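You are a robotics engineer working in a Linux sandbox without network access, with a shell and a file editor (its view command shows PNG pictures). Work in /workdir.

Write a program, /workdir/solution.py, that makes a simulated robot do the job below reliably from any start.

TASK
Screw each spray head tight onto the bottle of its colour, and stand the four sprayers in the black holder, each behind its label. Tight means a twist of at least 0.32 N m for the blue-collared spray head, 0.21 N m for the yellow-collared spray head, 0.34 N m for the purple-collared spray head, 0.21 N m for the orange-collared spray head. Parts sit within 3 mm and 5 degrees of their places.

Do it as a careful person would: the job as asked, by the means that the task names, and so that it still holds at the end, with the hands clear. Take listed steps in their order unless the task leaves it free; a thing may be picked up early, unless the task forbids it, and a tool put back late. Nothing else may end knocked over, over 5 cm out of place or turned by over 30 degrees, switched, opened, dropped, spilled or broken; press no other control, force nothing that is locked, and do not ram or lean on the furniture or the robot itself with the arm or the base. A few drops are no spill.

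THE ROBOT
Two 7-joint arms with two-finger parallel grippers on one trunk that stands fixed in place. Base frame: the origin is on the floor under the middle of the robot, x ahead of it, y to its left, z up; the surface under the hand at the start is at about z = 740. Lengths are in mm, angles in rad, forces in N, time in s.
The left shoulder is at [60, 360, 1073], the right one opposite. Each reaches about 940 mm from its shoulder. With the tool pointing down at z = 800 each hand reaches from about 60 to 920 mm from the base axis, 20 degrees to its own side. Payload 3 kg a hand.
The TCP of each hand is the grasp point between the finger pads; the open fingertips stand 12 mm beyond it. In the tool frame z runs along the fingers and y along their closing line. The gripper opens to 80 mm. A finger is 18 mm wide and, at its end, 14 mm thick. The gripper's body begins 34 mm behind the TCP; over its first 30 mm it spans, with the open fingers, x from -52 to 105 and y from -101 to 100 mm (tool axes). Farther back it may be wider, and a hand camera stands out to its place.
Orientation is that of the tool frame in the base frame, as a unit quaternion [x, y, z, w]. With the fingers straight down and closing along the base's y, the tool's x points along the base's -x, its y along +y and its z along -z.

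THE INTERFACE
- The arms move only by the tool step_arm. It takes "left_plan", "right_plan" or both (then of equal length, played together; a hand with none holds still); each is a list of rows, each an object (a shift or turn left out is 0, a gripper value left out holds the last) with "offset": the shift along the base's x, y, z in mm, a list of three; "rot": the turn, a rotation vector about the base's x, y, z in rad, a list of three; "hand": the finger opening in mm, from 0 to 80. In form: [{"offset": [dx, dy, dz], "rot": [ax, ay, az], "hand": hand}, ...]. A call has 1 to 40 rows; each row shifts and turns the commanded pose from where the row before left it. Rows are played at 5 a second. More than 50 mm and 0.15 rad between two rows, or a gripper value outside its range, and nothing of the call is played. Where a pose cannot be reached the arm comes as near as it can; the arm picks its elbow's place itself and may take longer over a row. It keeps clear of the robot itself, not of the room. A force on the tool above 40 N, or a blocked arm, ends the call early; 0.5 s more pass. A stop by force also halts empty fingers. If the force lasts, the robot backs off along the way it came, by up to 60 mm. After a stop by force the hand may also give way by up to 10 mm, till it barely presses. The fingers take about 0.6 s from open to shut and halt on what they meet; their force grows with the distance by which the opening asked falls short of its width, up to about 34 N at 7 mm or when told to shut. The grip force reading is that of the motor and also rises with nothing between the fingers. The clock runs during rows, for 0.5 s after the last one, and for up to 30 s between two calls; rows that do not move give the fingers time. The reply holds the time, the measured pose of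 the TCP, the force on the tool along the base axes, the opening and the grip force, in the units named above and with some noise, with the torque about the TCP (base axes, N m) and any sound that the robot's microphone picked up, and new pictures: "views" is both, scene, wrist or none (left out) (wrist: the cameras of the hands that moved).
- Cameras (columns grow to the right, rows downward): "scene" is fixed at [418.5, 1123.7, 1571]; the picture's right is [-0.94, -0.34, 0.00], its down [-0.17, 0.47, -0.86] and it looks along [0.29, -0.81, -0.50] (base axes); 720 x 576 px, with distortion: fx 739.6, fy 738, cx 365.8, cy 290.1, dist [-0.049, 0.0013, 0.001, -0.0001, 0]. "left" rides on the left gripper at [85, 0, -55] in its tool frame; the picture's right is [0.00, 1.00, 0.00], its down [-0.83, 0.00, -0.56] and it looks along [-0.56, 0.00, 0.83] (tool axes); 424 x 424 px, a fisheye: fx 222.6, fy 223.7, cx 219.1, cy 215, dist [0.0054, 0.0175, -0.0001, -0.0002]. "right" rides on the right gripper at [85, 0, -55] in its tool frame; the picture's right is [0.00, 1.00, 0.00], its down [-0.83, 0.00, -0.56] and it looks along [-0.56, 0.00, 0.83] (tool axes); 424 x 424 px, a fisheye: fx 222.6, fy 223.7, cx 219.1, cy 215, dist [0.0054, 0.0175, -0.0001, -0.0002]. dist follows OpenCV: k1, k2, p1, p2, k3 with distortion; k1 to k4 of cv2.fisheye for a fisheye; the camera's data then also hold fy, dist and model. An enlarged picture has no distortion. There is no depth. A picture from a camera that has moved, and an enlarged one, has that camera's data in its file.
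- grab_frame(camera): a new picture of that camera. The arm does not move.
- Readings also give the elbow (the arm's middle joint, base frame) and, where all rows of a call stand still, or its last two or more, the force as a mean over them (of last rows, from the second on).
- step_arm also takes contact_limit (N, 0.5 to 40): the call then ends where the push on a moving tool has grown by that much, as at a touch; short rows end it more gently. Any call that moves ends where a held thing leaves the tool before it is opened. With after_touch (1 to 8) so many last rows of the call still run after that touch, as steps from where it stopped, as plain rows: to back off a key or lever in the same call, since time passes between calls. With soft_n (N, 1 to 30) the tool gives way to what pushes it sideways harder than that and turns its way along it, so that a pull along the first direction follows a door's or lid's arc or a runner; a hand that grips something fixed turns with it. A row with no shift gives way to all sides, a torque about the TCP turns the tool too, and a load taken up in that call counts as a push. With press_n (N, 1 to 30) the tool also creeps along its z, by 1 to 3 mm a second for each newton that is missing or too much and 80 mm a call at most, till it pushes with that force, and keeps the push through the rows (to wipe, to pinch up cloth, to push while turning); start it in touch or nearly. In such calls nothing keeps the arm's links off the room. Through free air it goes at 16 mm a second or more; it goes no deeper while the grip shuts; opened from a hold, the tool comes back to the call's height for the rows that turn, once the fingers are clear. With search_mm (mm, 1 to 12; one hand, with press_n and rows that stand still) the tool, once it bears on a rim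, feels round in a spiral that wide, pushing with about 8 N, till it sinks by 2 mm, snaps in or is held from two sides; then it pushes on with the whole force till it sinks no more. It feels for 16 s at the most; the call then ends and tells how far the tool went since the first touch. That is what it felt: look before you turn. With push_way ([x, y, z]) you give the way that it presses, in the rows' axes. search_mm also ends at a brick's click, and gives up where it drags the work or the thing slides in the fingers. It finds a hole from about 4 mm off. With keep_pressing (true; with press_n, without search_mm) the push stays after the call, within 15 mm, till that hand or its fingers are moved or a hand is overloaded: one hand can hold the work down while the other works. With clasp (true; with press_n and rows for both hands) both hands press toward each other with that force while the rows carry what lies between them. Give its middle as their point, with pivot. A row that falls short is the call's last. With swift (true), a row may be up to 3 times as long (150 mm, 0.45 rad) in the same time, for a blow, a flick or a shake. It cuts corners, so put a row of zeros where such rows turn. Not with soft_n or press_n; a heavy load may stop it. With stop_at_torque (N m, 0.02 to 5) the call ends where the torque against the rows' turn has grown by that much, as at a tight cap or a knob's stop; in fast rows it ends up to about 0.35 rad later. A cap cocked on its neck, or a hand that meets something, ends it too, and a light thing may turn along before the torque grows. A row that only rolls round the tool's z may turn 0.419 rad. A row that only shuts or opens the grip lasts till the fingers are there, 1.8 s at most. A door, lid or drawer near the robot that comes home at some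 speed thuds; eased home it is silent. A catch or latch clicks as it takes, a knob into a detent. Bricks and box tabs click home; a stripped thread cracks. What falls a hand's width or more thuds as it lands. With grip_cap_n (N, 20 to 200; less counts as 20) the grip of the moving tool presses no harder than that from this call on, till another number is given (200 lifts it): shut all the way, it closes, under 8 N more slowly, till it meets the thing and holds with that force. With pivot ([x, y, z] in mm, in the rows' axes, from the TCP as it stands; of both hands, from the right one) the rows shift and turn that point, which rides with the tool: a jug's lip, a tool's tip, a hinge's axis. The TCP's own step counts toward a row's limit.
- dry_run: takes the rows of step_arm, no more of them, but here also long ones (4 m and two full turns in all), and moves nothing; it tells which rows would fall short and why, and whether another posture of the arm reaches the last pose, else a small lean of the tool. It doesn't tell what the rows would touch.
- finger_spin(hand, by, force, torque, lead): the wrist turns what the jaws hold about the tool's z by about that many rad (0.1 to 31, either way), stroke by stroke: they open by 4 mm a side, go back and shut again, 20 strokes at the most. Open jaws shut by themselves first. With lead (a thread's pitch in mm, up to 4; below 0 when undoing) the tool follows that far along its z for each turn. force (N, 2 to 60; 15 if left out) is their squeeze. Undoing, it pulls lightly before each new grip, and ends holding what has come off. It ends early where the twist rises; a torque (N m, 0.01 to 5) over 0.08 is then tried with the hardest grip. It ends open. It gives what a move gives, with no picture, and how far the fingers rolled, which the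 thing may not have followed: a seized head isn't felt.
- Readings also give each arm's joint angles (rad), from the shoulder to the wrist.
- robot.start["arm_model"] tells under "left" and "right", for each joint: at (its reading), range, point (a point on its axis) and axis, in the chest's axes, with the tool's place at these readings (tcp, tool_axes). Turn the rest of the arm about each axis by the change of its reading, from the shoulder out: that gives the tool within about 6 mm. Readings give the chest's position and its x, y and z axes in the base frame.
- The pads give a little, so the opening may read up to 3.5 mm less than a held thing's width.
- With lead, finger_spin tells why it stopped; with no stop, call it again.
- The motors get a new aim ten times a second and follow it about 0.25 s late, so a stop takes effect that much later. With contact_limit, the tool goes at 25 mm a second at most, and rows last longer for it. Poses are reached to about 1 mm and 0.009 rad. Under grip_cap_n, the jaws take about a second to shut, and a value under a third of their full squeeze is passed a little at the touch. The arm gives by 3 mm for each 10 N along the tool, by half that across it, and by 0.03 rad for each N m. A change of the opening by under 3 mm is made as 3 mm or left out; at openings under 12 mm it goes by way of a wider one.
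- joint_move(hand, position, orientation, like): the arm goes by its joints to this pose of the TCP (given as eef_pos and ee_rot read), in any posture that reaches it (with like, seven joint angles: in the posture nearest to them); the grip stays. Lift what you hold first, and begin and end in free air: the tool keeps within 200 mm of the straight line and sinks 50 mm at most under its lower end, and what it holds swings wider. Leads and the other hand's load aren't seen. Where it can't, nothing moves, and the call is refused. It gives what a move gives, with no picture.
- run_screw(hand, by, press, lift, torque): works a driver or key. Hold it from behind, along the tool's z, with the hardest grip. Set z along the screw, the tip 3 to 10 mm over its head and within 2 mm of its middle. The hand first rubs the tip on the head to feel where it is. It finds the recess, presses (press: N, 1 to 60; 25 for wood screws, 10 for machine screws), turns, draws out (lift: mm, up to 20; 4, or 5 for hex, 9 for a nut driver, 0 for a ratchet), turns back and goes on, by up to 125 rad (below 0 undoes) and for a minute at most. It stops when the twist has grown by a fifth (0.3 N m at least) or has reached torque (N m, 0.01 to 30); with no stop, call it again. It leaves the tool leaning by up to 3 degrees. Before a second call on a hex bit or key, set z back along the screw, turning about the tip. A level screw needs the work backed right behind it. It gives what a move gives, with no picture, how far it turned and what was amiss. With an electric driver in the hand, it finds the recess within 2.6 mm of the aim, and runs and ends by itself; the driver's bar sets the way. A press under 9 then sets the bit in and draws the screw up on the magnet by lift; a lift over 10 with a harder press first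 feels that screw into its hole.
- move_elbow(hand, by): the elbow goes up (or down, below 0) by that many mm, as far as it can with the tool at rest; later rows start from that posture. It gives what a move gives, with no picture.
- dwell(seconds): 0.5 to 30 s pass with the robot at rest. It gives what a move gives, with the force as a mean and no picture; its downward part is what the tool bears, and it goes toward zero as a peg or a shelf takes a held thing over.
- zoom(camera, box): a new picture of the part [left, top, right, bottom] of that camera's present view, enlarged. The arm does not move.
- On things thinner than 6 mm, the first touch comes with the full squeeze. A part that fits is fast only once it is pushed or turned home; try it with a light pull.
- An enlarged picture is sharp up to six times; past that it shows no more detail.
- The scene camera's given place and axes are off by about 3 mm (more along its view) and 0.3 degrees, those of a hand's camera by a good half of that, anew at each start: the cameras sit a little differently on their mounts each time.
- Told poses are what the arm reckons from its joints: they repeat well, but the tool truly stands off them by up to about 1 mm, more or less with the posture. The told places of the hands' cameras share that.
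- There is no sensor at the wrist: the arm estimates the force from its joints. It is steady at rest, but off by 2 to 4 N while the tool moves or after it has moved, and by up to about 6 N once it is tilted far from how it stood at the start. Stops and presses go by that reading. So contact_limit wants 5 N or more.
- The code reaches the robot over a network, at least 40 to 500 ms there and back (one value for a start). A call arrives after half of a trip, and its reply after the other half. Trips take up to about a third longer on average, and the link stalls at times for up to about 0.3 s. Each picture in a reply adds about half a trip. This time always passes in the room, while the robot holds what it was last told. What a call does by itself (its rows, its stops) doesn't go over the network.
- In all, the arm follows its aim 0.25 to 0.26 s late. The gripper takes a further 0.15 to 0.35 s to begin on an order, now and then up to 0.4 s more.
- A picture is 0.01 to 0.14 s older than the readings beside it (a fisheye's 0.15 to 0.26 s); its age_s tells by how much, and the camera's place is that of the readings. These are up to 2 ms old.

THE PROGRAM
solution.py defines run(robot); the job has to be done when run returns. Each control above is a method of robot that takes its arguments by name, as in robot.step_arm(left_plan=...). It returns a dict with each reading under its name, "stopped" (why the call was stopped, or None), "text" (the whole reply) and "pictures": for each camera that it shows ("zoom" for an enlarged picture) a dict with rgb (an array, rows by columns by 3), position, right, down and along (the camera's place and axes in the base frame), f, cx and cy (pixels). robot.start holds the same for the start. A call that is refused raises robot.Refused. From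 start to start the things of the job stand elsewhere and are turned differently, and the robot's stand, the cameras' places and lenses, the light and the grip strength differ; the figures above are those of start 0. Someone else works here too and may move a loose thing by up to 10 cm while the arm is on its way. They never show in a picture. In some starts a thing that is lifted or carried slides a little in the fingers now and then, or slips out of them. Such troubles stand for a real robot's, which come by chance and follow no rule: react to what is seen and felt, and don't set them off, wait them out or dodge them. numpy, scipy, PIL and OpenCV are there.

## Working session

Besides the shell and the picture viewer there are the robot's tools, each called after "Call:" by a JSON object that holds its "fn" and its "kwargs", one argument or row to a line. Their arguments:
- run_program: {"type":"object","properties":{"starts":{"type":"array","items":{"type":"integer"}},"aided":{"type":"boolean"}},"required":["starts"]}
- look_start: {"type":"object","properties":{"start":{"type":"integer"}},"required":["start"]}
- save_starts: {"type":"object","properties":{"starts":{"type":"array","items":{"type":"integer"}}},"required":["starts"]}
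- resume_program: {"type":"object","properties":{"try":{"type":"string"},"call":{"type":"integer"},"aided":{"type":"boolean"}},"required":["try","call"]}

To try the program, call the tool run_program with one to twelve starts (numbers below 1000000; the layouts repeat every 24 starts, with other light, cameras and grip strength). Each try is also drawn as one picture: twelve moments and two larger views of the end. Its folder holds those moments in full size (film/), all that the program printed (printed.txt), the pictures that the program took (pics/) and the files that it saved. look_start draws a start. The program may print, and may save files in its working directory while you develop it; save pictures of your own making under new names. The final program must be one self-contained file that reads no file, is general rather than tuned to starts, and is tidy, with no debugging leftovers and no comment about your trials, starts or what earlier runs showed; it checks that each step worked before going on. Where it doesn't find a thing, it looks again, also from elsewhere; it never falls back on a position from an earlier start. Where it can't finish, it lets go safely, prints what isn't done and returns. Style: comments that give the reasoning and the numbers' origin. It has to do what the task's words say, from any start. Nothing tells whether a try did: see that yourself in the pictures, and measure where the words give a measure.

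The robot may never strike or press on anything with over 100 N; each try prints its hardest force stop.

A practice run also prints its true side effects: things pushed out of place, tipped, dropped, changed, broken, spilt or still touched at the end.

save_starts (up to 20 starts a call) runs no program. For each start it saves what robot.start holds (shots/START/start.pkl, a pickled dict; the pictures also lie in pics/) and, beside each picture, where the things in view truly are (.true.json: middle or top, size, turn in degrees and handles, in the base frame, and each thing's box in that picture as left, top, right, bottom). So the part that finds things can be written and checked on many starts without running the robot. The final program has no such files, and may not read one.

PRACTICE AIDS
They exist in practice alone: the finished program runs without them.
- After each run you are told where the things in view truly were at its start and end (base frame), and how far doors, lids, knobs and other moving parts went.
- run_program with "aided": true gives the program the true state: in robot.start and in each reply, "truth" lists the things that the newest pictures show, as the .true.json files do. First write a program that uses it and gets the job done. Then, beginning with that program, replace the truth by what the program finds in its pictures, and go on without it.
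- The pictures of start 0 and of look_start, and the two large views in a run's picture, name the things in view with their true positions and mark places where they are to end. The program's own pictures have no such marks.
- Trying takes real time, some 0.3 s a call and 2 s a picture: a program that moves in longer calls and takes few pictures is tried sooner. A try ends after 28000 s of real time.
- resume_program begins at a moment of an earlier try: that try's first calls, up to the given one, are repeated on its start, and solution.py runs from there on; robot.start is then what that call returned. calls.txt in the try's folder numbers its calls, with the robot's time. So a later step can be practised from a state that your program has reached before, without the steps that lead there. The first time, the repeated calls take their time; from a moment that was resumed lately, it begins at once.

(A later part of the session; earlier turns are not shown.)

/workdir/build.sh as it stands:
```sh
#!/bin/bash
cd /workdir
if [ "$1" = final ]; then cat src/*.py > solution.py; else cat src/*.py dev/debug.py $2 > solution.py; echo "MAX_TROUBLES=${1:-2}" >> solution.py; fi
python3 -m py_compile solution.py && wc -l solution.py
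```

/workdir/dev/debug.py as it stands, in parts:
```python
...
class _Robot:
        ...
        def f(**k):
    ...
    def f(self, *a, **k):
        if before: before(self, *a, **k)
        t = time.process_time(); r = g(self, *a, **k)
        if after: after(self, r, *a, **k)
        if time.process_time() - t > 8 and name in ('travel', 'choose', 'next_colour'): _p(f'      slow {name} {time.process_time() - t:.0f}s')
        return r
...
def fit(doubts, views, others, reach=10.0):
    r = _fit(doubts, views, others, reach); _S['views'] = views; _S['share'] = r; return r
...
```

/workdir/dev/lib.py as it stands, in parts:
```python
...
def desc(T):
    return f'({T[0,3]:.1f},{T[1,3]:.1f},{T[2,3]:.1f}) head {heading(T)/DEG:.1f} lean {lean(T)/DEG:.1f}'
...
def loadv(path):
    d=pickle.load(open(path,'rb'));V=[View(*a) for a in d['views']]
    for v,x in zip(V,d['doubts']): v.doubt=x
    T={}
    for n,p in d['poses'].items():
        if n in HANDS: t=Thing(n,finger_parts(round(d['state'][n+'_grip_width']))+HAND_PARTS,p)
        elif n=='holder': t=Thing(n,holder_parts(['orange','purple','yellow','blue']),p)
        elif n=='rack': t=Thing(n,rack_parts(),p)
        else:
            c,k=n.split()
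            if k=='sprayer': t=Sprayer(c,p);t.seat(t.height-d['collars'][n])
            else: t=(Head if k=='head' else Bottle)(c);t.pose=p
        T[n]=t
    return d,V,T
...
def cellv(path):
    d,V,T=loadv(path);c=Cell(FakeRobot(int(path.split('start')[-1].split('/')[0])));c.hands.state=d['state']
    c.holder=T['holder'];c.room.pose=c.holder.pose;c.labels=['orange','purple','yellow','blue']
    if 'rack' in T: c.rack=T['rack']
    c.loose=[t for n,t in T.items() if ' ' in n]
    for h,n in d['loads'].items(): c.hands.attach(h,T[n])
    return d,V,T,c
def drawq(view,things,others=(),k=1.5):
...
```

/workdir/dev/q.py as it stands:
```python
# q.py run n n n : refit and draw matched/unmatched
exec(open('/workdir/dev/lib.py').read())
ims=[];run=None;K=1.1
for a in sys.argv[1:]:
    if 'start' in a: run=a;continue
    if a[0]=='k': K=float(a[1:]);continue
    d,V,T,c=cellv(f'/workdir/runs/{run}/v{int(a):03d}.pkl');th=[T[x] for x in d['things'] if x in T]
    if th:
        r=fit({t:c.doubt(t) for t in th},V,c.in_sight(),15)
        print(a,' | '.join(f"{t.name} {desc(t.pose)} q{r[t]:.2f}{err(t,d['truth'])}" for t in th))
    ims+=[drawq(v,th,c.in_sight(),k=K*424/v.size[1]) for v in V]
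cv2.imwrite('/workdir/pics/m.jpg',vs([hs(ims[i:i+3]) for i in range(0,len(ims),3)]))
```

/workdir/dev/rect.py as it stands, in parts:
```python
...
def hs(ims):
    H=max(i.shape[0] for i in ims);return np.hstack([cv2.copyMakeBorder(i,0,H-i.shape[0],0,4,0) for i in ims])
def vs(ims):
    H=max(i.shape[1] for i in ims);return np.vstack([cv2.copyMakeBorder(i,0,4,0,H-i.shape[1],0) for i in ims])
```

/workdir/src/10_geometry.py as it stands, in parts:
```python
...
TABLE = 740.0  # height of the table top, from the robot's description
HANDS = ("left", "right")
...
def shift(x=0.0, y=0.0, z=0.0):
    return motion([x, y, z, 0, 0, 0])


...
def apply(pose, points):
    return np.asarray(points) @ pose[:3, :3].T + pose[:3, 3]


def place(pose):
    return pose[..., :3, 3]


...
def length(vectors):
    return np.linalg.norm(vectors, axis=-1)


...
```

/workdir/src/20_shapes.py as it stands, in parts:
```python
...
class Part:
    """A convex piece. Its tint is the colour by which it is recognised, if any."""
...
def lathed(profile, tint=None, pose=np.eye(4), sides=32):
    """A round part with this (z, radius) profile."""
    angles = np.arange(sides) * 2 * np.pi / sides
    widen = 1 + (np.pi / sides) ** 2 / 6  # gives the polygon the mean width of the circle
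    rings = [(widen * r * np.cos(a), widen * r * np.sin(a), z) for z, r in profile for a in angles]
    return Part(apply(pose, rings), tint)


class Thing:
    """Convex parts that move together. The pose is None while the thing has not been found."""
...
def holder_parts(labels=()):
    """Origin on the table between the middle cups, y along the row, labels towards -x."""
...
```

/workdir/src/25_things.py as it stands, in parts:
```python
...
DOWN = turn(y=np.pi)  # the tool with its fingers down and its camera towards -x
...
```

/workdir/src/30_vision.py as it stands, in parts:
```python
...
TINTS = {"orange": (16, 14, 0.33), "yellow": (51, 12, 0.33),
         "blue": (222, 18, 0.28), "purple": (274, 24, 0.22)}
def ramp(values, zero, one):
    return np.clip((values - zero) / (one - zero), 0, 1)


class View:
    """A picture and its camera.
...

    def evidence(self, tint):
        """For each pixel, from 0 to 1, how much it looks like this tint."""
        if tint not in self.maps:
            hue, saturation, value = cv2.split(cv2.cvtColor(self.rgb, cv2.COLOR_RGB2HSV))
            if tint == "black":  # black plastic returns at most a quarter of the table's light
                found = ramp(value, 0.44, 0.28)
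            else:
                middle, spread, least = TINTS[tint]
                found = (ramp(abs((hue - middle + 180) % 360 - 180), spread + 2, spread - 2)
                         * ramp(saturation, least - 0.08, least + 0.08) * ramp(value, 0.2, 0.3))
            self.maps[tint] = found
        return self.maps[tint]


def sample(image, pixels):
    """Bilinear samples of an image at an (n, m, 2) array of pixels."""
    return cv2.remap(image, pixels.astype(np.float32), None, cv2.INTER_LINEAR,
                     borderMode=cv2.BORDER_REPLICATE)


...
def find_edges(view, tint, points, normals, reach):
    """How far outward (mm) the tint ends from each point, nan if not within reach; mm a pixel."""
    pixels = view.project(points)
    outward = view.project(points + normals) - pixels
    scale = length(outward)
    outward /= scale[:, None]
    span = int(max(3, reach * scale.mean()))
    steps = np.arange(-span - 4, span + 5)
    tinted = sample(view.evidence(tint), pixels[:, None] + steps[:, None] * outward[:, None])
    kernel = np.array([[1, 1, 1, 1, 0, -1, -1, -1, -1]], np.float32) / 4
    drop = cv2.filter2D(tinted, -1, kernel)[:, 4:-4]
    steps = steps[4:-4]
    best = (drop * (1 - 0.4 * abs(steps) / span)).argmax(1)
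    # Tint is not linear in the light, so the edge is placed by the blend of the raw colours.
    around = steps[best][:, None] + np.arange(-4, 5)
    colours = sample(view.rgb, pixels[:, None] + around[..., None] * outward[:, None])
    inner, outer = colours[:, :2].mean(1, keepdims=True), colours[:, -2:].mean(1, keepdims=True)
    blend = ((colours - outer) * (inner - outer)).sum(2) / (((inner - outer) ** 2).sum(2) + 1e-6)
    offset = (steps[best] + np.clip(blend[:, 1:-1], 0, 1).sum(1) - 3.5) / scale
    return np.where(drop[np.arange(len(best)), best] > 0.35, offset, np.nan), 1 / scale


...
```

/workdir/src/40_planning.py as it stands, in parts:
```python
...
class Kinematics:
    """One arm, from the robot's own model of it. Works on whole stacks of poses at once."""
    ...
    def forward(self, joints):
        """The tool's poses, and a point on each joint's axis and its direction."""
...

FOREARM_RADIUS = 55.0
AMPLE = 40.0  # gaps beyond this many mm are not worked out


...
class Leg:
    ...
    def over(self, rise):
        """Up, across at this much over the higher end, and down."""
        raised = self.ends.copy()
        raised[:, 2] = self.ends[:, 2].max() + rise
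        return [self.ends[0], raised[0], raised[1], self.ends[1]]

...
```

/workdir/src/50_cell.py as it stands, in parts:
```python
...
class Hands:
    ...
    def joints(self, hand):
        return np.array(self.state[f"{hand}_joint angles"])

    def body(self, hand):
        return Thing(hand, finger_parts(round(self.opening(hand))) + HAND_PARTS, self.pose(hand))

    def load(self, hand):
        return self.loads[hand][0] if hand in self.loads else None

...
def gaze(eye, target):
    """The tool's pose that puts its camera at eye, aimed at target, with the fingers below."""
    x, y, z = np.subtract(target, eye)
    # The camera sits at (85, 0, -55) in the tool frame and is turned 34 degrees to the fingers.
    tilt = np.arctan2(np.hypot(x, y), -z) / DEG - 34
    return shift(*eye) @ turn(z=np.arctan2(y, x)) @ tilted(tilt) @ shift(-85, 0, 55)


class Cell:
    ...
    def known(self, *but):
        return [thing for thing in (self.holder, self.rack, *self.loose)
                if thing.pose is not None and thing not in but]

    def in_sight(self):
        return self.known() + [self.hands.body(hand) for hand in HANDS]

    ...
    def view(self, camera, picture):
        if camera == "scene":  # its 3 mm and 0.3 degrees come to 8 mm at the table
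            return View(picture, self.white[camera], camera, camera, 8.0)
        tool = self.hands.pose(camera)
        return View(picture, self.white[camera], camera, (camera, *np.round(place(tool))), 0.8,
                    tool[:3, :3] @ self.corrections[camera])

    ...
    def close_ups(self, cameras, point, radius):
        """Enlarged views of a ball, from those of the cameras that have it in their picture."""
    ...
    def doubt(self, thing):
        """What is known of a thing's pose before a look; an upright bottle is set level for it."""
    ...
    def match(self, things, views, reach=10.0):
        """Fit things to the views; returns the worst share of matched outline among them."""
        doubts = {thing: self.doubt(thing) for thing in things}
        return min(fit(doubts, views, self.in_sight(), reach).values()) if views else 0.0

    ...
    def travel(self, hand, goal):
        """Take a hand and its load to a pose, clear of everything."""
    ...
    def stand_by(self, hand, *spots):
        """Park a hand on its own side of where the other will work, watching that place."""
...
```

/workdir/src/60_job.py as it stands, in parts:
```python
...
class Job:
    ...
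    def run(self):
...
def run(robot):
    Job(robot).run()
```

View /workdir/pics/m.jpg

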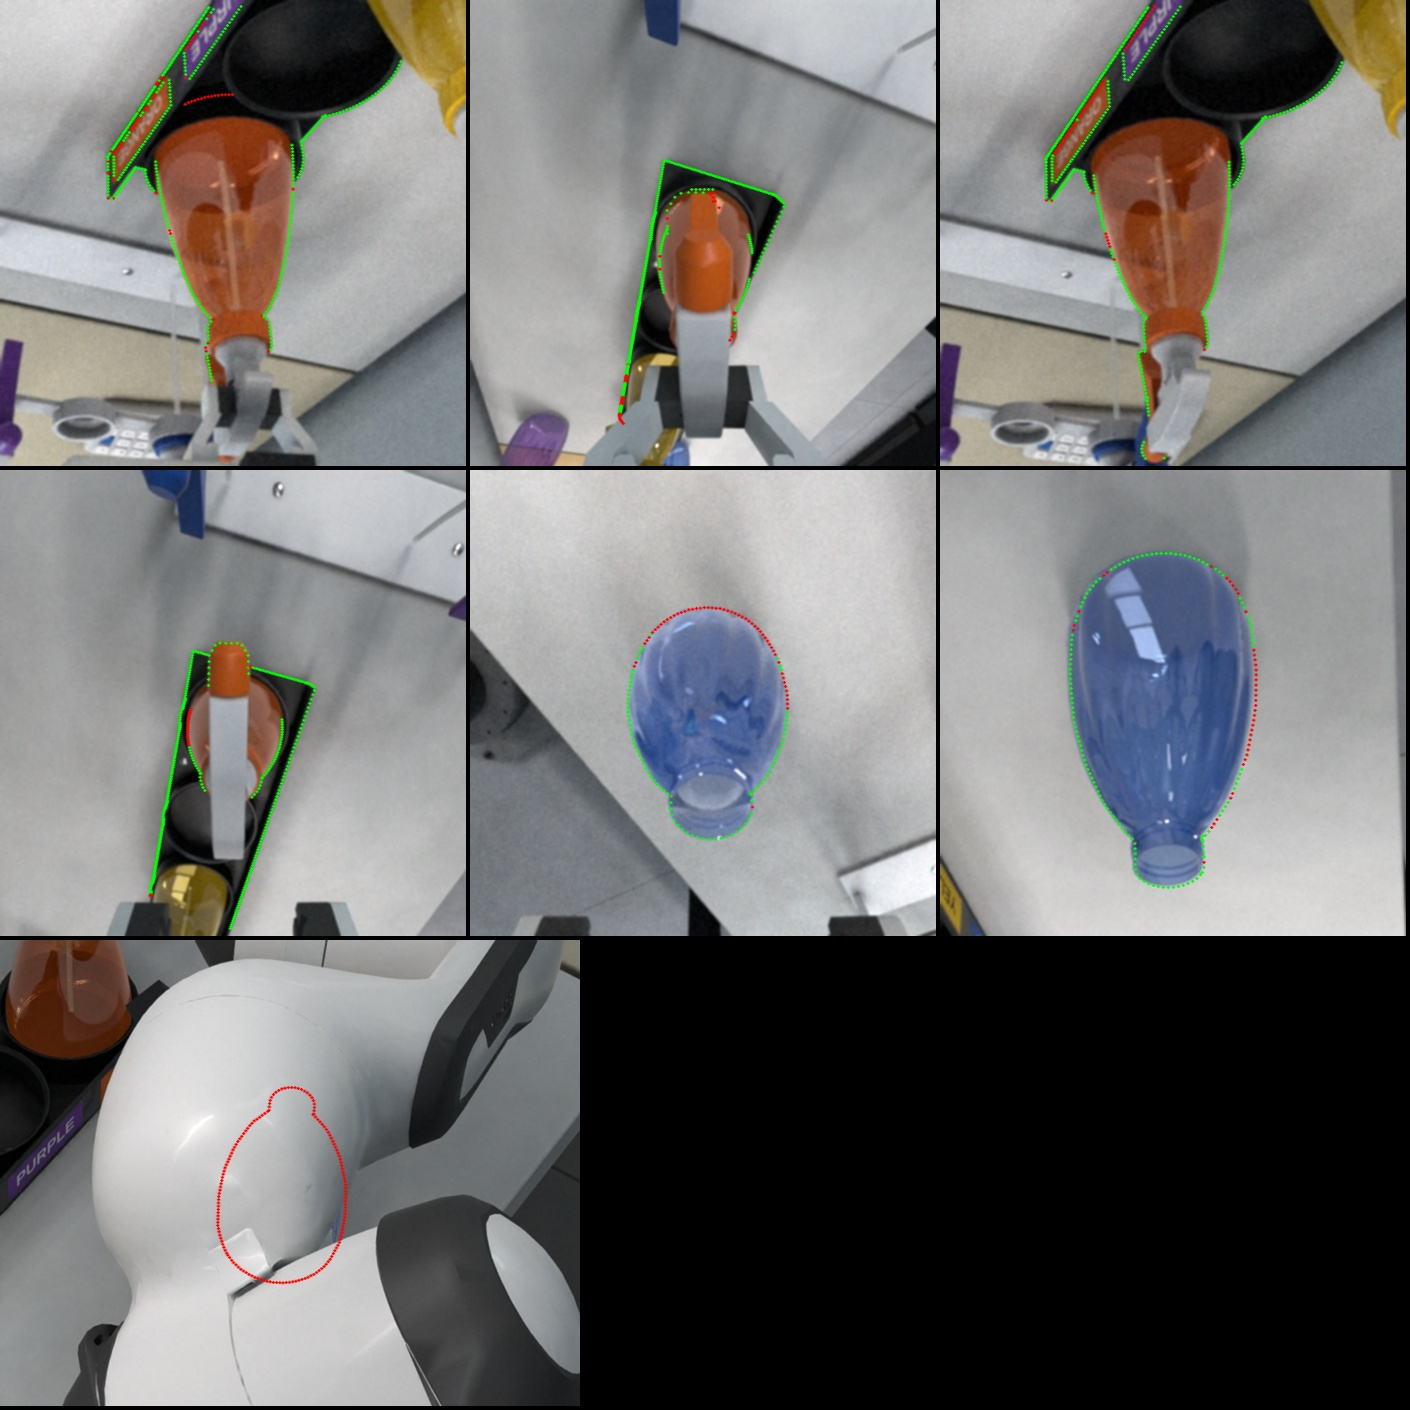

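```bash
cd /workdir && cat > dev/bench.py <<'EOF'
# bench.py run... : refit saved measurements from perturbed poses; share and error vs truth; negatives
exec(open('/workdir/dev/lib.py').read())
import os,collections
from multiprocessing import Pool
if os.path.exists('/tmp/over.py'): exec(open('/tmp/over.py').read())
def one(f):
    rng=np.random.default_rng(int(f[-7:-4]))
    d,V,T,c=cellv(f);th=[T[x] for x in d['things'] if x in T]
    if not th: return []
    P={t:t.pose for t in th};out=[]
    t=th[0];held=t.name in d['loads'].values()
    if not held: t.pose=shift(*rng.normal(size=2)*2)@t.pose
    r=fit({t:c.doubt(t) for t in th},V,c.in_sight(),15)
    for t in th:
        e=None
        if ' ' in t.name:
            col,k=t.name.split();tr=d['truth'].get(col+('-collared spray head' if k=='head' else ' bottle'))
            if tr: e=(apply(t.pose,(16.7,0,-28) if k=='head' else (0,0,t.height/2))-tr['centre'])[:2]
        out.append([f,t.name,r[t],e,None])
    t=th[0]
    if not held:
        a=rng.random()*7;t.pose=shift(*np.array([np.cos(a),np.sin(a)])*rng.uniform(25,70))@P[t]
        q=c.match([t],V,15)
        if length(place(t.pose)-place(P[t]))>6: out[0][4]=q
    return out
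if __name__=='__main__':
    F=[f for r in sys.argv[1:] for f in sorted(glob.glob(f'/workdir/runs/{r}/v*.pkl'))]
    R=sum(Pool(2).map(one,F),[]);G=collections.defaultdict(list)
    for r in R: G[r[1]].append(r)
    for n,g in sorted(G.items(),key=lambda x:x[0].split()[::-1]):
        q=np.array([r[2] for r in g]);e=np.array([length(r[3]) for r in g if r[3] is not None] or [0]);ng=[r[4] for r in g if r[4] is not None] or [0]
        w=g[q.argmin()][0].split('runs/')[1][:-4];we=[r for r in g if r[3] is not None];we=we[e.argmax()][0].split('runs/')[1][:-4] if we else ''
        print(f'{n:15s} n{len(g):3d} q {q.mean():.2f} min {q.min():.2f} {w} err {e.mean():.2f} max {e.max():.1f} {we} neg {max(ng):.2f}')
EOF
rm -f /tmp/over.py; time python3 dev/bench.py 019_start3 019_start6; python3 - <<'EOF'
import pickle
s=pickle.load(open('/workdir/shots/3/start.pkl','rb'));print(s['arm_model']['left'])
EOF
```

```text
blue bottle     n  8 q 0.83 min 0.56 019_start3/v066 err 1.92 max 5.4 019_start6/v047 neg 0.04
orange bottle   n 14 q 0.94 min 0.82 019_start6/v028 err 1.45 max 4.1 019_start3/v025 neg 0.69
purple bottle   n  7 q 0.86 min 0.75 019_start6/v052 err 1.93 max 4.5 019_start3/v003 neg 0.10
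yellow bottle   n 13 q 0.93 min 0.82 019_start3/v010 err 1.60 max 5.6 019_start6/v010 neg 0.32
blue head       n  4 q 0.86 min 0.79 019_start3/v009 err 2.17 max 3.9 019_start6/v005 neg 0.06
orange head     n  8 q 0.88 min 0.68 019_start3/v008 err 1.86 max 3.9 019_start3/v008 neg 0.09
purple head     n  5 q 0.86 min 0.72 019_start3/v007 err 2.01 max 3.6 019_start3/v007 neg 0.26
yellow head     n  9 q 0.87 min 0.74 019_start3/v006 err 1.59 max 4.2 019_start3/v006 neg 0.16
holder          n 35 q 0.87 min 0.72 019_start6/v062 err 0.00 max 0.0  neg 0.00
orange sprayer  n 47 q 0.85 min 0.68 019_start3/v034 err 1.63 max 4.7 019_start3/v036 neg 0.37
purple sprayer  n  8 q 0.84 min 0.75 019_start6/v062 err 1.16 max 1.7 019_start6/v062 neg 0.22
yellow sprayer  n 16 q 0.90 min 0.71 019_start3/v017 err 1.10 max 2.2 019_start6/v022 neg 0.24
{'at': [0.08133, -0.01798, -0.00122, 1.96611, 0.0, 1.19363, 0.07994], 'range': [[-2.86234, 2.86234], [-1.72788, 1.72788], [-2.86234, 2.86234], [0.10472, 3.03687], [-2.86234, 2.86234], [-0.57596, 3.12414], [-3.64774, 2.07694]], 'point': [[60.0, 360.0, 0.0], [60.0, 360.0, 0.0], [54.3, 360.5, 315.9], [136.6, 353.9, 317.4], [522.7, 322.9, 252.6], [522.7, 322.9, 252.6], [610.4, 315.9, 145.6]], 'axis': [[0.0, 0.0, -1.0], [0.0812, 0.9967, 0.0], [0.0179, -0.0015, -0.9998], [0.0799, 0.9968, 0.0], [-0.9266, 0.0743, 0.3686], [0.0799, 0.9968, 0.0], [0.0002, 0.0, 1.0]], 'slides': [False, False, False, False, False, False, False], 'tcp': [610.4, 315.9, 45.6], 'tool_axes': [[-1.0, 0.0, 0.0002], [0.0, 1.0, 0.0], [-0.0002, 0.0, -1.0]]}
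real	0m37.175s
user	1m12.727s
sys	0m0.862s
```

View /workdir/runs/019_start6/film.png

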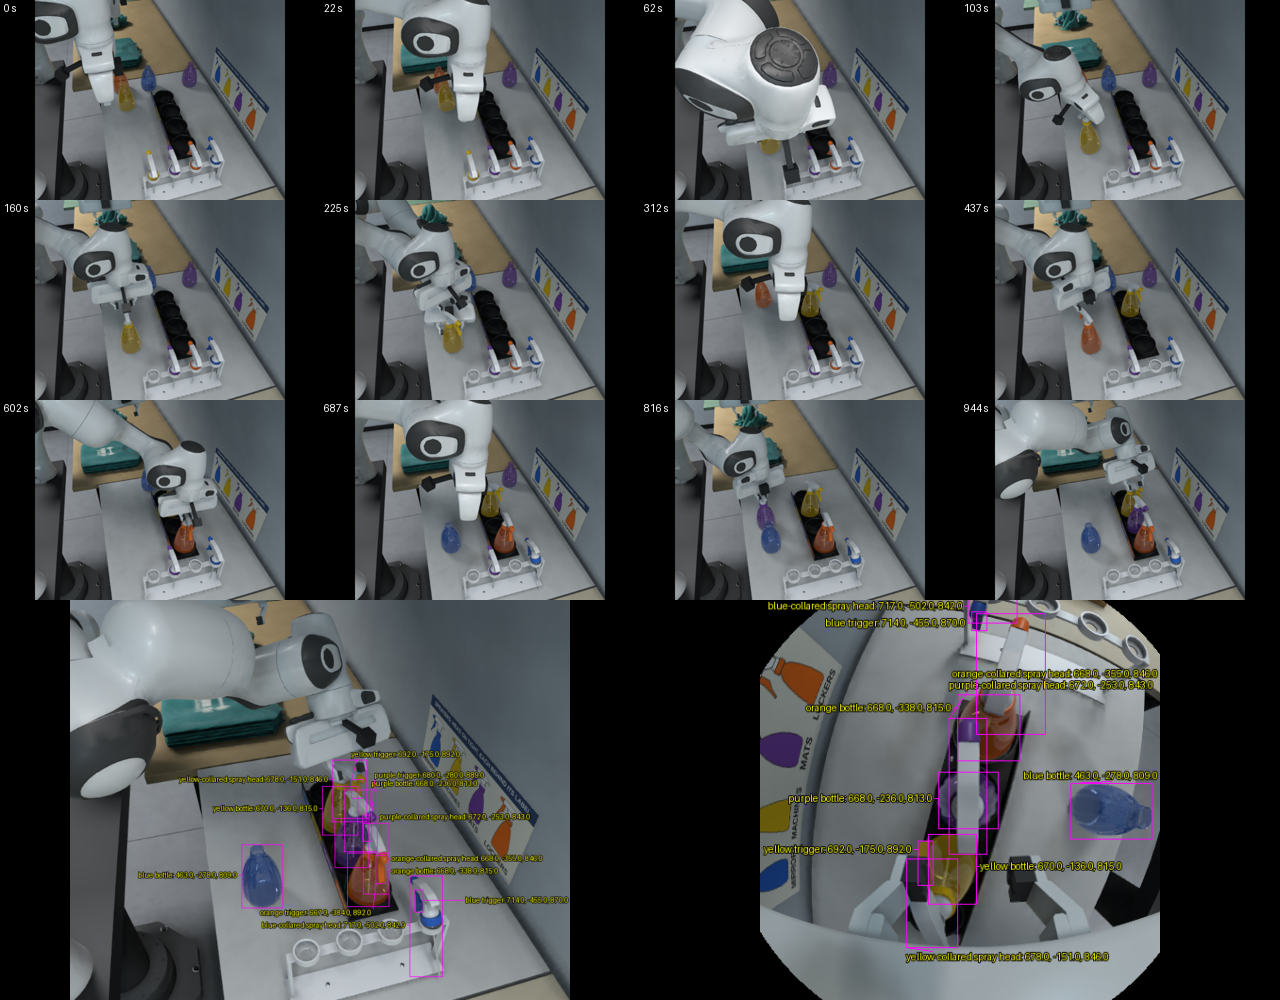

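```bash
cd /workdir && python3 - <<'EOF'
p='src/30_vision.py';s=open(p).read()
a=s.index('    def evidence(self, tint):');b=s.index('def sample(')
s=s[:a]+'''    def evidence(self, tint, faint=False):
        """For each pixel, from 0 to 1, how much it looks like this tint.

        With faint, pale shades count in part, such as the rim of a bottle that the light shines through.
        """
        if (tint, faint) not in self.maps:
            hue, saturation, value = cv2.split(cv2.cvtColor(self.rgb, cv2.COLOR_RGB2HSV))
            if tint == "black":  # black plastic returns at most a quarter of the table's light
                found = ramp(value, 0.44, 0.28)
            else:
                middle, spread, least = TINTS[tint]
                strength = (ramp(saturation, 0.3 * least, 2 * least) ** 0.6 if faint else
                            ramp(saturation, least - 0.08, least + 0.08))
                spread += 3 * faint
                found = (ramp(abs((hue - middle + 180) % 360 - 180), spread + 2, spread - 2)
                         * strength * ramp(value, 0.2 - 0.05 * faint, 0.3 - 0.05 * faint))
            self.maps[tint, faint] = found
        return self.maps[tint, faint]


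'''+s[b:]
s=s.replace("tinted = sample(view.evidence(tint), pixels","tinted = sample(view.evidence(tint, True), pixels").replace("best] > 0.35, offset","best] > 0.25, offset")
open(p,'w').write(s)

p='src/40_planning.py';s=open(p).read()
s=s.replace('''

FOREARM_RADIUS = 55.0''','''
    def links(self, joints):
        """Upper arm, forearm and wrist as parts in the base frame."""
        points = self.forward(np.atleast_2d(joints))[1][0]
        ball = lathed([(FOREARM_RADIUS * np.sin(a), FOREARM_RADIUS * np.cos(a)) for a in (-1.2, -0.4, 0.4, 1.2)],
                      sides=8).corners
        # The arm is a third thicker at the shoulder and the elbow than at the wrist.
        return [Part(np.vstack([points[i] + (1.35 if i < 4 else 1.1) * ball for i in ends]))
                for ends in ((1, 2, 3), (3, 4), (4, 6))]


FOREARM_RADIUS = 55.0''')
open(p,'w').write(s)

p='src/50_cell.py';s=open(p).read()
s=s.replace('''    def load(self, hand):''','''    def arm(self, hand):
        return Thing(f"{hand}-arm", self.arms[hand].links(self.joints(hand)), np.eye(4))

    def load(self, hand):''')
s=s.replace("return self.known() + [self.hands.body(hand) for hand in HANDS]","return self.known() + [*map(self.hands.body, HANDS), *map(self.hands.arm, HANDS)]")
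open(p,'w').write(s)
p='dev/lib.py';s=open(p).read()
s=s.replace("        if n in HANDS: t=Thing","        if n.endswith('-arm'): continue\n        if n in HANDS: t=Thing")
s=s.replace("c.hands.state=d['state']","c.hands.state=d['state'];c.hands.arms={h:Kinematics(dict(c.robot.start,**{k:d['state'][k] for k in ('chest axes','chest position')}),h) for h in HANDS}")
open(p,'w').write(s)
EOF
python3 dev/bench.py 019_start3 019_start6;  python3 dev/q.py 019_start3 66 34 019_start6 62 28 47 10
```

```text
blue bottle     n  8 q 0.97 min 0.95 019_start3/v065 err 1.34 max 4.6 019_start3/v001 neg 0.04
orange bottle   n 14 q 0.97 min 0.95 019_start3/v025 err 1.61 max 4.8 019_start3/v004 neg 0.44
purple bottle   n  7 q 0.95 min 0.91 019_start6/v052 err 1.39 max 5.1 019_start3/v003 neg 0.09
yellow bottle   n 13 q 0.97 min 0.95 019_start6/v002 err 1.19 max 2.8 019_start3/v002 neg 0.03
blue head       n  4 q 0.87 min 0.81 019_start3/v009 err 2.18 max 4.0 019_start6/v005 neg 0.06
orange head     n  8 q 0.88 min 0.67 019_start3/v008 err 1.99 max 3.6 019_start3/v008 neg 0.09
purple head     n  5 q 0.87 min 0.73 019_start3/v007 err 2.13 max 3.4 019_start3/v007 neg 0.27
yellow head     n  9 q 0.89 min 0.74 019_start3/v013 err 1.75 max 3.9 019_start3/v006 neg 0.10
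holder          n 35 q 0.89 min 0.68 019_start6/v062 err 0.00 max 0.0  neg 0.00
orange sprayer  n 47 q 0.95 min 0.76 019_start3/v045 err 1.29 max 4.2 019_start3/v036 neg 0.20
purple sprayer  n  8 q 0.96 min 0.89 019_start6/v062 err 1.02 max 1.5 019_start6/v058 neg 0.07
yellow sprayer  n 16 q 0.97 min 0.94 019_start6/v020 err 1.32 max 2.3 019_start3/v017 neg 0.24
66 blue bottle (560.7,-76.7,739.9) head -118.0 lean 0.0 q0.98 eb[-0.3,-0.7,0.7] y-153 t0
34 orange sprayer (565.9,-78.3,740.0) head -60.7 lean 0.0 q0.95 eb[0.9,-1.3,0.2] y87 t0 eh[0.1,-0.9,0.5] y119 t0
62 purple sprayer (669.1,-237.3,788.5) head -75.3 lean 0.2 q0.89 eb[-0.1,-1.4,1.2] y-160 t0 eh[0.1,-0.6,1.9] y105 t0 | holder (668.8,-190.2,739.8) head -0.1 lean 0.0 q0.68
28 orange bottle (458.9,-277.8,740.0) head -175.0 lean 0.0 q0.96 eb[0.9,-0.8,0.3] y-70 t0
47 blue bottle (459.1,-276.1,750.9) head -119.6 lean 1.0 q0.96 eb[-1.1,0.7,-1.4] y-112 t0
10 yellow bottle (456.7,-276.3,750.7) head 59.9 lean 1.4 q0.97 eb[-0.9,0.3,-1.0] y-124 t0
```

View /workdir/pics/m.jpg

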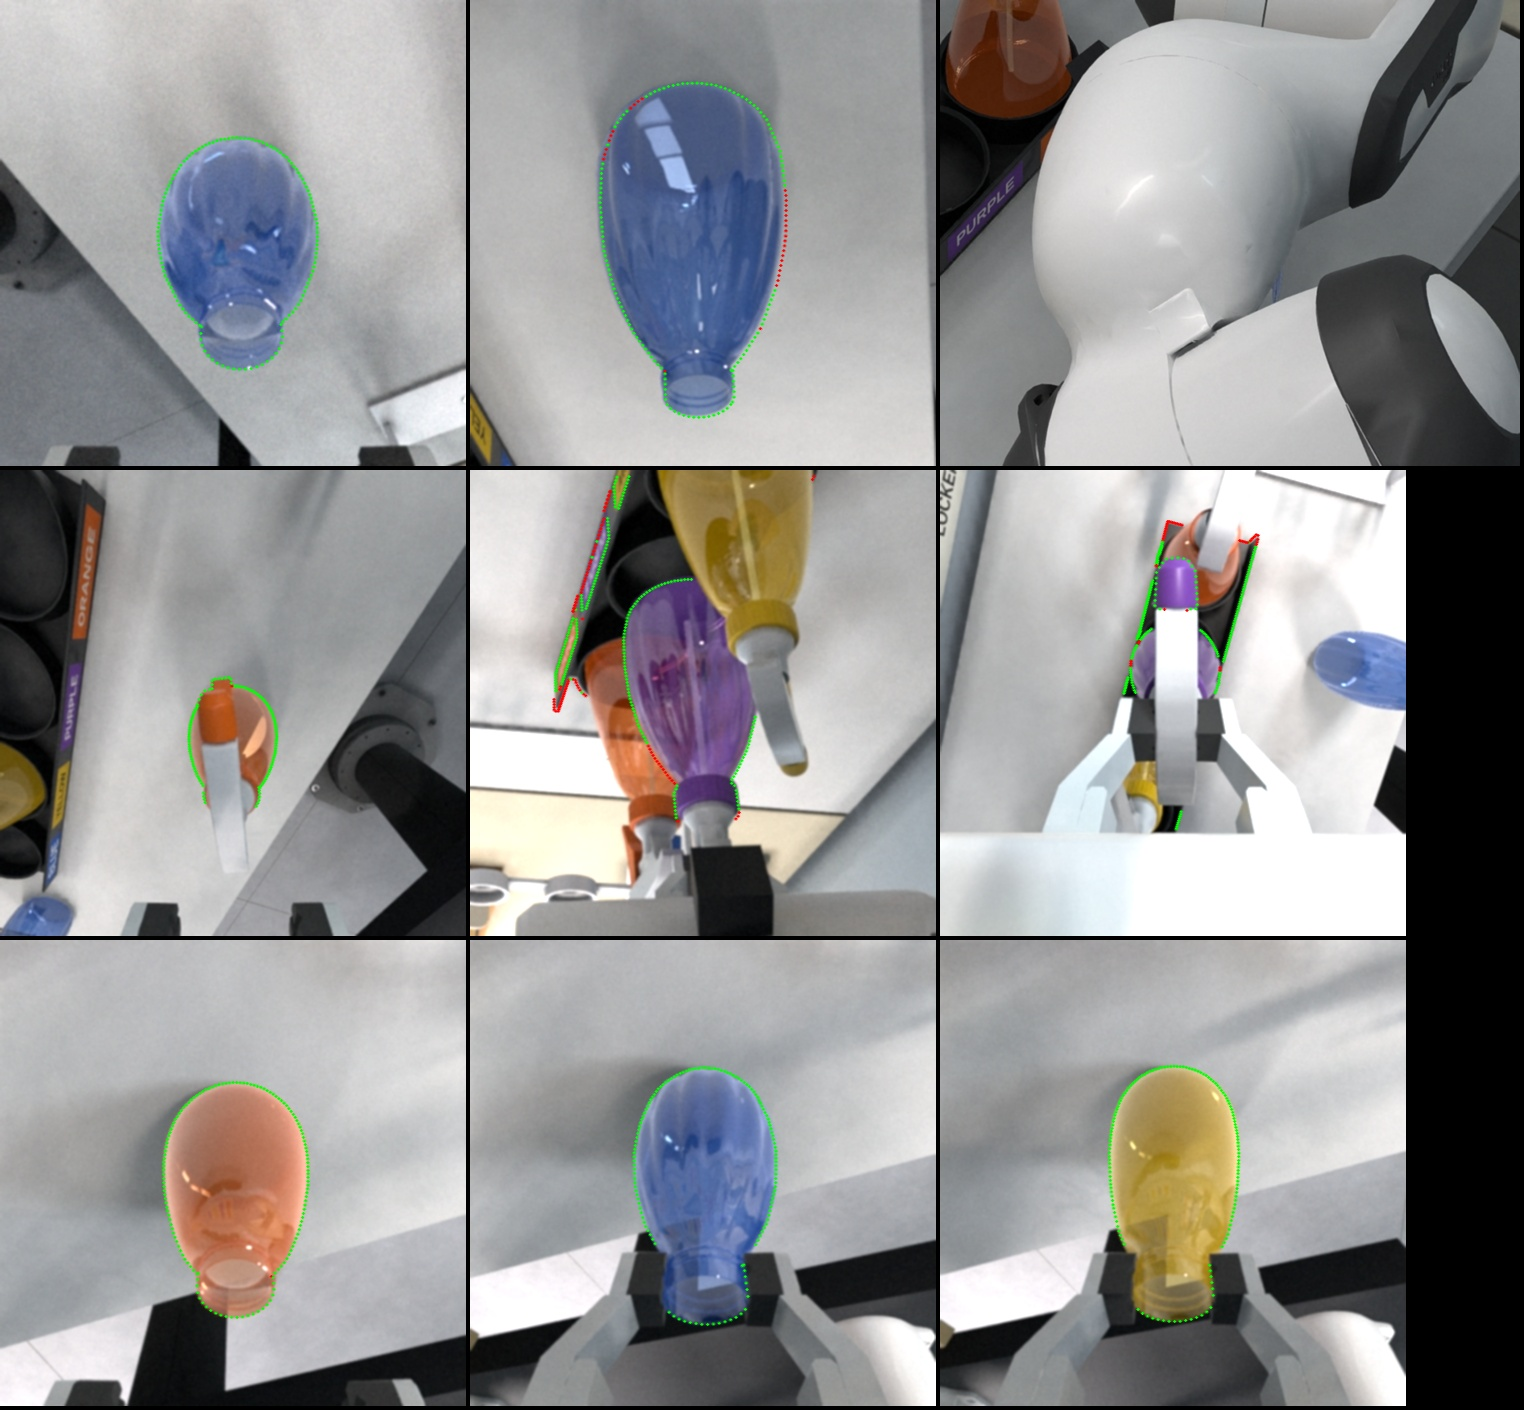

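```bash
cd /workdir && python3 - <<'EOF'
p='src/30_vision.py';s=open(p).read()
s=s.replace('''                found = ramp(value, 0.44, 0.28)
''','''                found = ramp(value / max(np.percentile(value, 85), 0.7), 0.44 + 0.2 * faint, 0.28)
''')
open(p,'w').write(s)
EOF
python3 dev/mk.py runs/019_start6/v008.pkl > /tmp/r.py; grep -m1 stand_for runs/019_start6/trace.txt
cat > dev/e11.py <<'EOF'

def _main(job):
    c, H = job.cell, job.hands; log = []
    c.stand_by('right', apply(c.holder.pose, (0, -200, 0)))
    for eye, tg in (((-5, 150, 230), (0, 150, 0)), ((-5, -150, 230), (0, -150, 0)), ((-220, -150, 150), (0, -150, 0)), ((-220, 50, 230), (0, 150, 0)), ((0, 150, 230), (0, -120, 0))):
        c.travel('left', gaze(*apply(c.holder.pose, [eye, tg])))
        v = c.close_ups(['left'], apply(c.holder.pose, tg), 85)[0]; log.append(v.args)
    pickle.dump(log, open('log.pkl', 'wb'))
EOF
./build.sh 2 "/tmp/r.py dev/e11.py"
```

```text
[9s c29] stand_for_work yellow bottle
1876 solution.py
```

Call:
{"fn": "resume_program", "kwargs": {
  "try": "019_start6",
  "call": 29
}}

```text
start 6: the program ran to its end; ended at 28 s after 5 calls; force stops 0; side effects: none; picture: runs/020_start6/film.png
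truly, at the start (base frame, mm): blue bottle middle [617.0, 81.0, 809.0], turned -81.0 degrees; yellow bottle middle [482.0, -30.0, 811.0], turned -97.0 degrees; purple bottle middle [834.0, 55.0, 809.0], turned -53.0 degrees; orange bottle middle [475.0, 104.0, 811.0], turned -23.0 degrees; blue-collared spray head middle [713.0, -485.0, 839.0], turned -90.0 degrees; yellow-collared spray head middle [503.0, -485.0, 839.0], turned -90.0 degrees; purple-collared spray head middle [573.0, -485.0, 839.0], turned -90.0 degrees; orange-collared spray head middle [643.0, -485.0, 839.0], turned -90.0 degrees; yellow trigger middle [503.0, -457.0, 885.0], turned to -0.0 degrees (shut 0.0, open 20.0); purple trigger middle [573.0, -457.0, 885.0], turned to -0.0 degrees (shut 0.0, open 20.0); orange trigger middle [643.0, -457.0, 885.0], turned to -0.0 degrees (shut 0.0, open 20.0); blue trigger middle [713.0, -457.0, 885.0], turned to -0.0 degrees (shut 0.0, open 20.0)
truly, at the end (base frame, mm): blue bottle middle [617.0, 81.0, 809.0], turned -81.0 degrees; yellow bottle middle [482.0, -30.0, 811.0], turned -97.0 degrees; purple bottle middle [834.0, 55.0, 809.0], turned -53.0 degrees; orange bottle middle [475.0, 104.0, 811.0], turned -23.0 degrees; blue-collared spray head middle [713.0, -485.0, 839.0], turned -90.0 degrees; yellow-collared spray head middle [503.0, -485.0, 839.0], turned -90.0 degrees; purple-collared spray head middle [573.0, -485.0, 839.0], turned -90.0 degrees; orange-collared spray head middle [643.0, -485.0, 839.0], turned -90.0 degrees; purple trigger middle [573.0, -457.0, 885.0], turned to -0.0 degrees (shut 0.0, open 20.0); yellow trigger middle [503.0, -457.0, 885.0], turned to -0.0 degrees (shut 0.0, open 20.0); orange trigger middle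 [643.0, -457.0, 885.0], turned to -0.0 degrees (shut 0.0, open 20.0); blue trigger middle [713.0, -457.0, 885.0], turned to -0.0 degrees (shut 0.0, open 20.0); lane divider middle [548.0, -775.0, 775.0], turned -90.0 degrees; punched back panel middle [599.0, -910.0, 821.0], turned -90.0 degrees; price ticket middle [493.0, -835.0, 767.0], turned -90.0 degrees; header sign middle [553.0, -910.0, 775.0], turned -90.0 degrees
truly, parts that move: yellow trigger turns from 0 (shut) to 20 (open) degrees: -0 at the start, -0 to -0 on the way, -0 at the end; purple trigger turns from 0 (shut) to 20 (open) degrees: -0 at the start, -0 to -0 on the way, -0 at the end; orange trigger turns from 0 (shut) to 20 (open) degrees: -0 at the start, -0 to -0 on the way, -0 at the end; blue trigger turns from 0 (shut) to 20 (open) degrees: -0 at the start, -0 to -0 on the way, -0 at the end
CRASH
```

```bash
cd /workdir && cat runs/020_start6/trace.txt; cat > /tmp/a.py <<'EOF'
exec(open('/workdir/dev/lib.py').read())
V=[View(*a) for a in pickle.load(open('/workdir/runs/020_start6/log.pkl','rb'))]
h=Thing('holder',holder_parts(['orange','purple','yellow','blue']),shift(668,-187,TABLE))
print(fit({h:(h.pose,[30,30,.3,1e-3,1e-3,.01])},V,[],6),desc(h.pose))
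P=h.pose;ims=[]
for v in V:
    h.pose=P;v.doubt=.01;print(fit({h:(h.pose,[3,3,1,1e-3,1e-3,.01])},[v],[],4)[h].round(2),desc(h.pose));ims.append(drawq(v,[h],k=1.5))
cv2.imwrite('/workdir/pics/m.jpg',vs([hs(ims[:3]),hs(ims[3:])]))
EOF
python3 /tmp/a.py
```

```text
[28s c2] TROUBLE the left hand finds no way to [703. -37. 878.] < _run_module_as_main _run_code <module> run _main travel
Traceback (most recent call last):
  File "solution.py", line 1851, in run
    try: _main(_S['job']) if '_main' in globals() else _S['job'].run()
         ~~~~~^^^^^^^^^^^
  File "solution.py", line 1873, in _main
    c.travel('left', gaze(*apply(c.holder.pose, [eye, tg])))
    ~~~~~~~~^^^^^^^^^^^^^^^^^^^^^^^^^^^^^^^^^^^^^^^^^^^^^^^^
  File "solution.py", line 1806, in f
    t = time.process_time(); r = g(self, *a, **k)
                                 ~^^^^^^^^^^^^^^^
  File "solution.py", line 1249, in travel
    raise Trouble(f"the {hand} hand finds no way to {place(goal).round()}")
<run_path>.Trouble: the left hand finds no way to [703. -37. 878.]

[28s c2] end real 22s cpu 1sTraceback (most recent call last):
  File "/tmp/a.py", line 2, in <module>
    V=[View(*a) for a in pickle.load(open('/workdir/runs/020_start6/log.pkl','rb'))]
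                                     ~~~~^^^^^^^^^^^^^^^^^^^^^^^^^^^^^^^^^^^^^^^^^
FileNotFoundError: [Errno 2] No such file or directory: '/workdir/runs/020_start6/log.pkl'
```

View /workdir/pics/m.jpg

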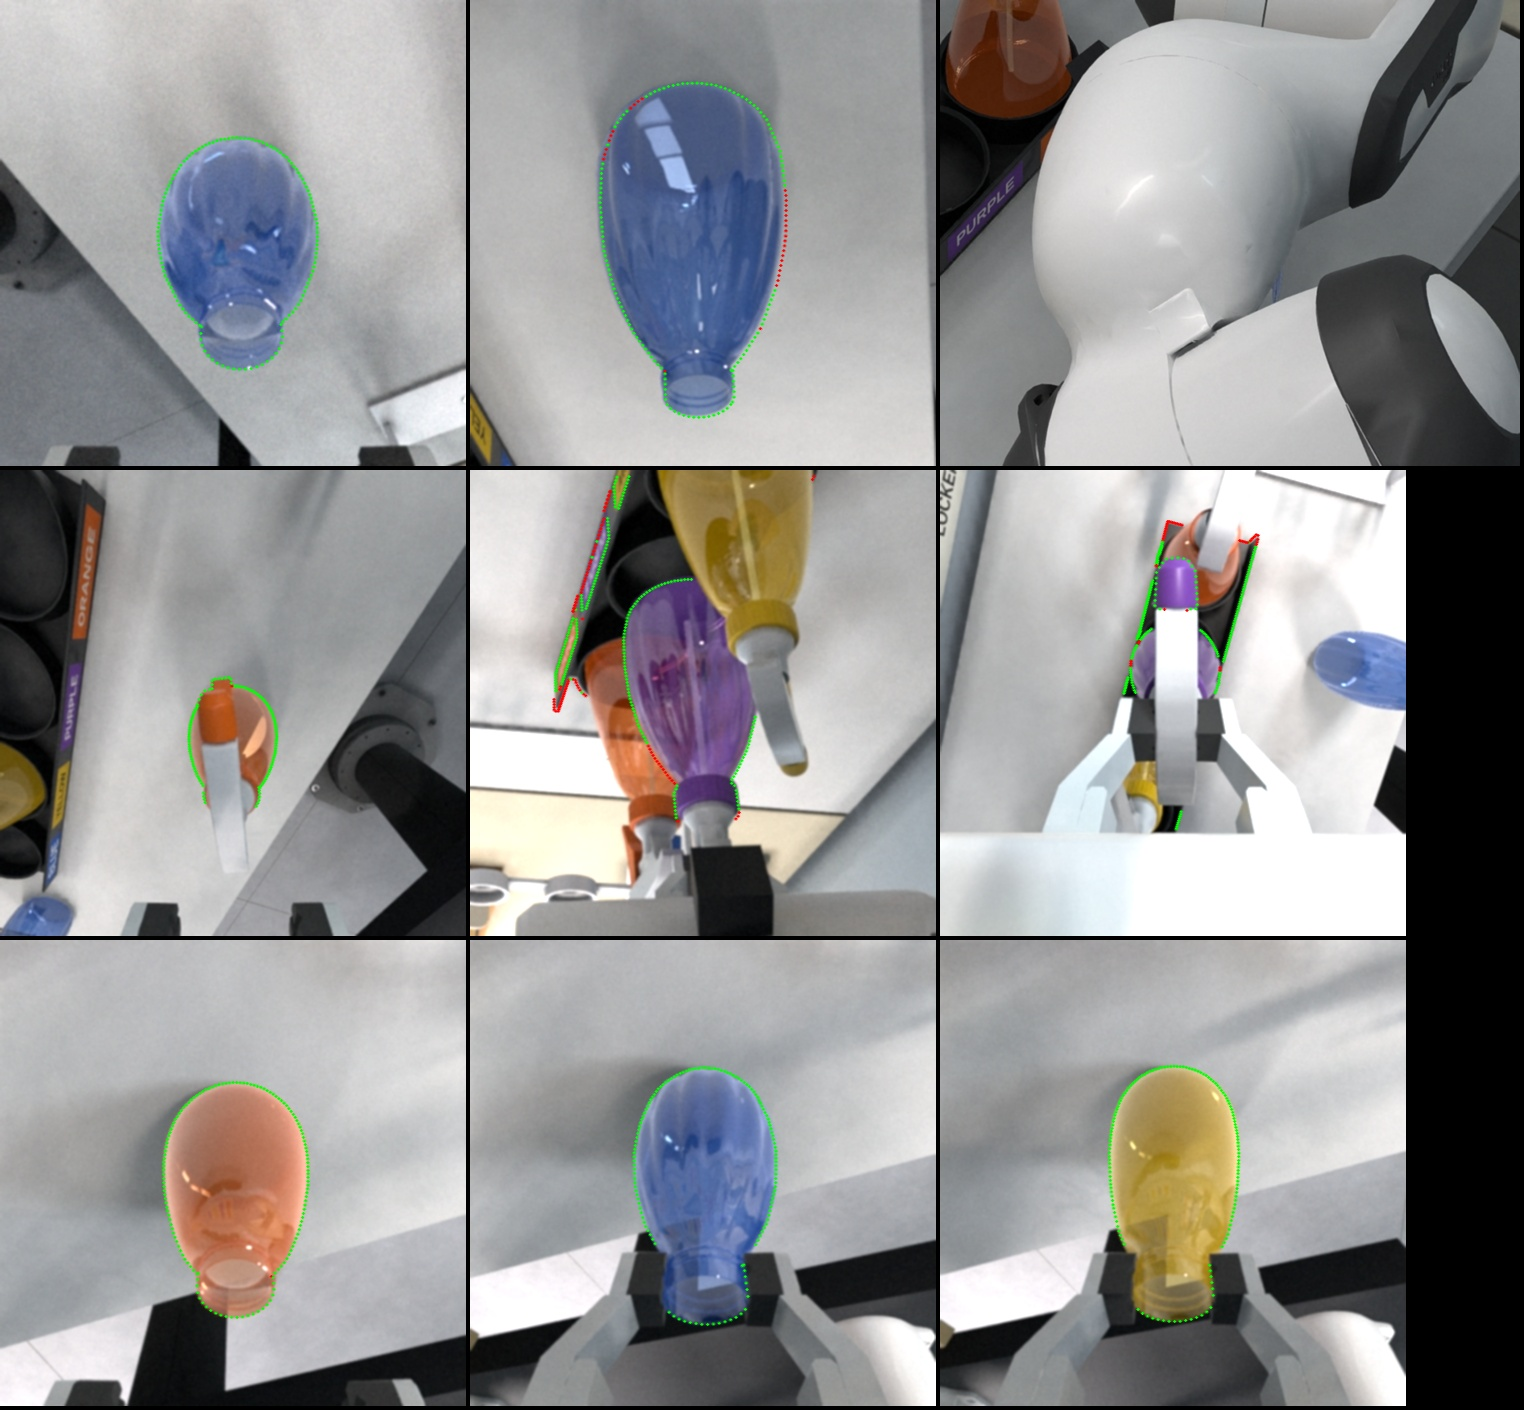

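```bash
cd /workdir && cat > dev/e11.py <<'EOF'

def _main(job):
    c, H = job.cell, job.hands; log = []
    c.stand_by('right', apply(c.holder.pose, (0, -200, 0)))
    for eye, tg in (((0, 150, 230), (0, 150, 0)), ((0, -150, 230), (0, -150, 0)), ((-220, -150, 150), (0, -150, 0)), ((-220, 0, 230), (0, 150, 0)), ((-60, 50, 150), (0, -150, 0))):
        c.travel('left', c.holder.pose @ shift(*eye) @ DOWN @ shift(-85, 0, 55))
        v = c.close_ups(['left'], apply(c.holder.pose, tg), 75)[0]; log.append(v.args)
    pickle.dump(log, open('log.pkl', 'wb'))
EOF
./build.sh 2 "/tmp/r.py dev/e11.py"; sed -i 's/020_start6/021_start6/' /tmp/a.py; rm pics/m.jpg
```

```text
1876 solution.py
```

Call:
{"fn": "resume_program", "kwargs": {
  "try": "019_start6",
  "call": 29
}}

```text
start 6: the program ran to its end; ended at 33 s after 8 calls; force stops 0; side effects: none; picture: runs/021_start6/film.png
truly, at the start (base frame, mm): blue bottle middle [617.0, 81.0, 809.0], turned -81.0 degrees; yellow bottle middle [482.0, -30.0, 811.0], turned -97.0 degrees; purple bottle middle [834.0, 55.0, 809.0], turned -53.0 degrees; orange bottle middle [475.0, 104.0, 811.0], turned -23.0 degrees; blue-collared spray head middle [713.0, -485.0, 839.0], turned -90.0 degrees; yellow-collared spray head middle [503.0, -485.0, 839.0], turned -90.0 degrees; purple-collared spray head middle [573.0, -485.0, 839.0], turned -90.0 degrees; orange-collared spray head middle [643.0, -485.0, 839.0], turned -90.0 degrees; yellow trigger middle [503.0, -457.0, 885.0], turned to -0.0 degrees (shut 0.0, open 20.0); purple trigger middle [573.0, -457.0, 885.0], turned to -0.0 degrees (shut 0.0, open 20.0); orange trigger middle [643.0, -457.0, 885.0], turned to -0.0 degrees (shut 0.0, open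 20.0); blue trigger middle [713.0, -457.0, 885.0], turned to -0.0 degrees (shut 0.0, open 20.0)
truly, at the end (base frame, mm): blue bottle middle [617.0, 81.0, 809.0], turned -81.0 degrees; yellow bottle middle [482.0, -30.0, 811.0], turned -97.0 degrees; purple bottle middle [834.0, 55.0, 809.0], turned -53.0 degrees; orange bottle middle [475.0, 104.0, 811.0], turned -23.0 degrees; blue-collared spray head middle [713.0, -485.0, 839.0], turned -90.0 degrees; yellow-collared spray head middle [503.0, -485.0, 839.0], turned -90.0 degrees; purple-collared spray head middle [573.0, -485.0, 839.0], turned -90.0 degrees; orange-collared spray head middle [643.0, -485.0, 839.0], turned -90.0 degrees; purple trigger middle [573.0, -457.0, 885.0], turned to -0.0 degrees (shut 0.0, open 20.0); yellow trigger middle [503.0, -457.0, 885.0], turned to -0.0 degrees (shut 0.0, open 20.0); orange trigger middle [643.0, -457.0, 885.0], turned to -0.0 degrees (shut 0.0, open 20.0); blue trigger middle [713.0, -457.0, 885.0], turned to -0.0 degrees (shut 0.0, open 20.0); lane divider middle [548.0, -775.0, 775.0], turned -90.0 degrees; punched back panel middle [599.0, -910.0, 821.0], turned -90.0 degrees; price ticket middle [493.0, -835.0, 767.0], turned -90.0 degrees; header sign middle [553.0, -910.0, 775.0], turned -90.0 degrees
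truly, parts that move: yellow trigger turns from 0 (shut) to 20 (open) degrees: -0 at the start, -0 to -0 on the way, -0 at the end; purple trigger turns from 0 (shut) to 20 (open) degrees: -0 at the start, -0 to -0 on the way, -0 at the end; orange trigger turns from 0 (shut) to 20 (open) degrees: -0 at the start, -0 to -0 on the way, -0 at the end; blue trigger turns from 0 (shut) to 20 (open) degrees: -0 at the start, -0 to -0 on the way, -0 at the end
CRASH
```

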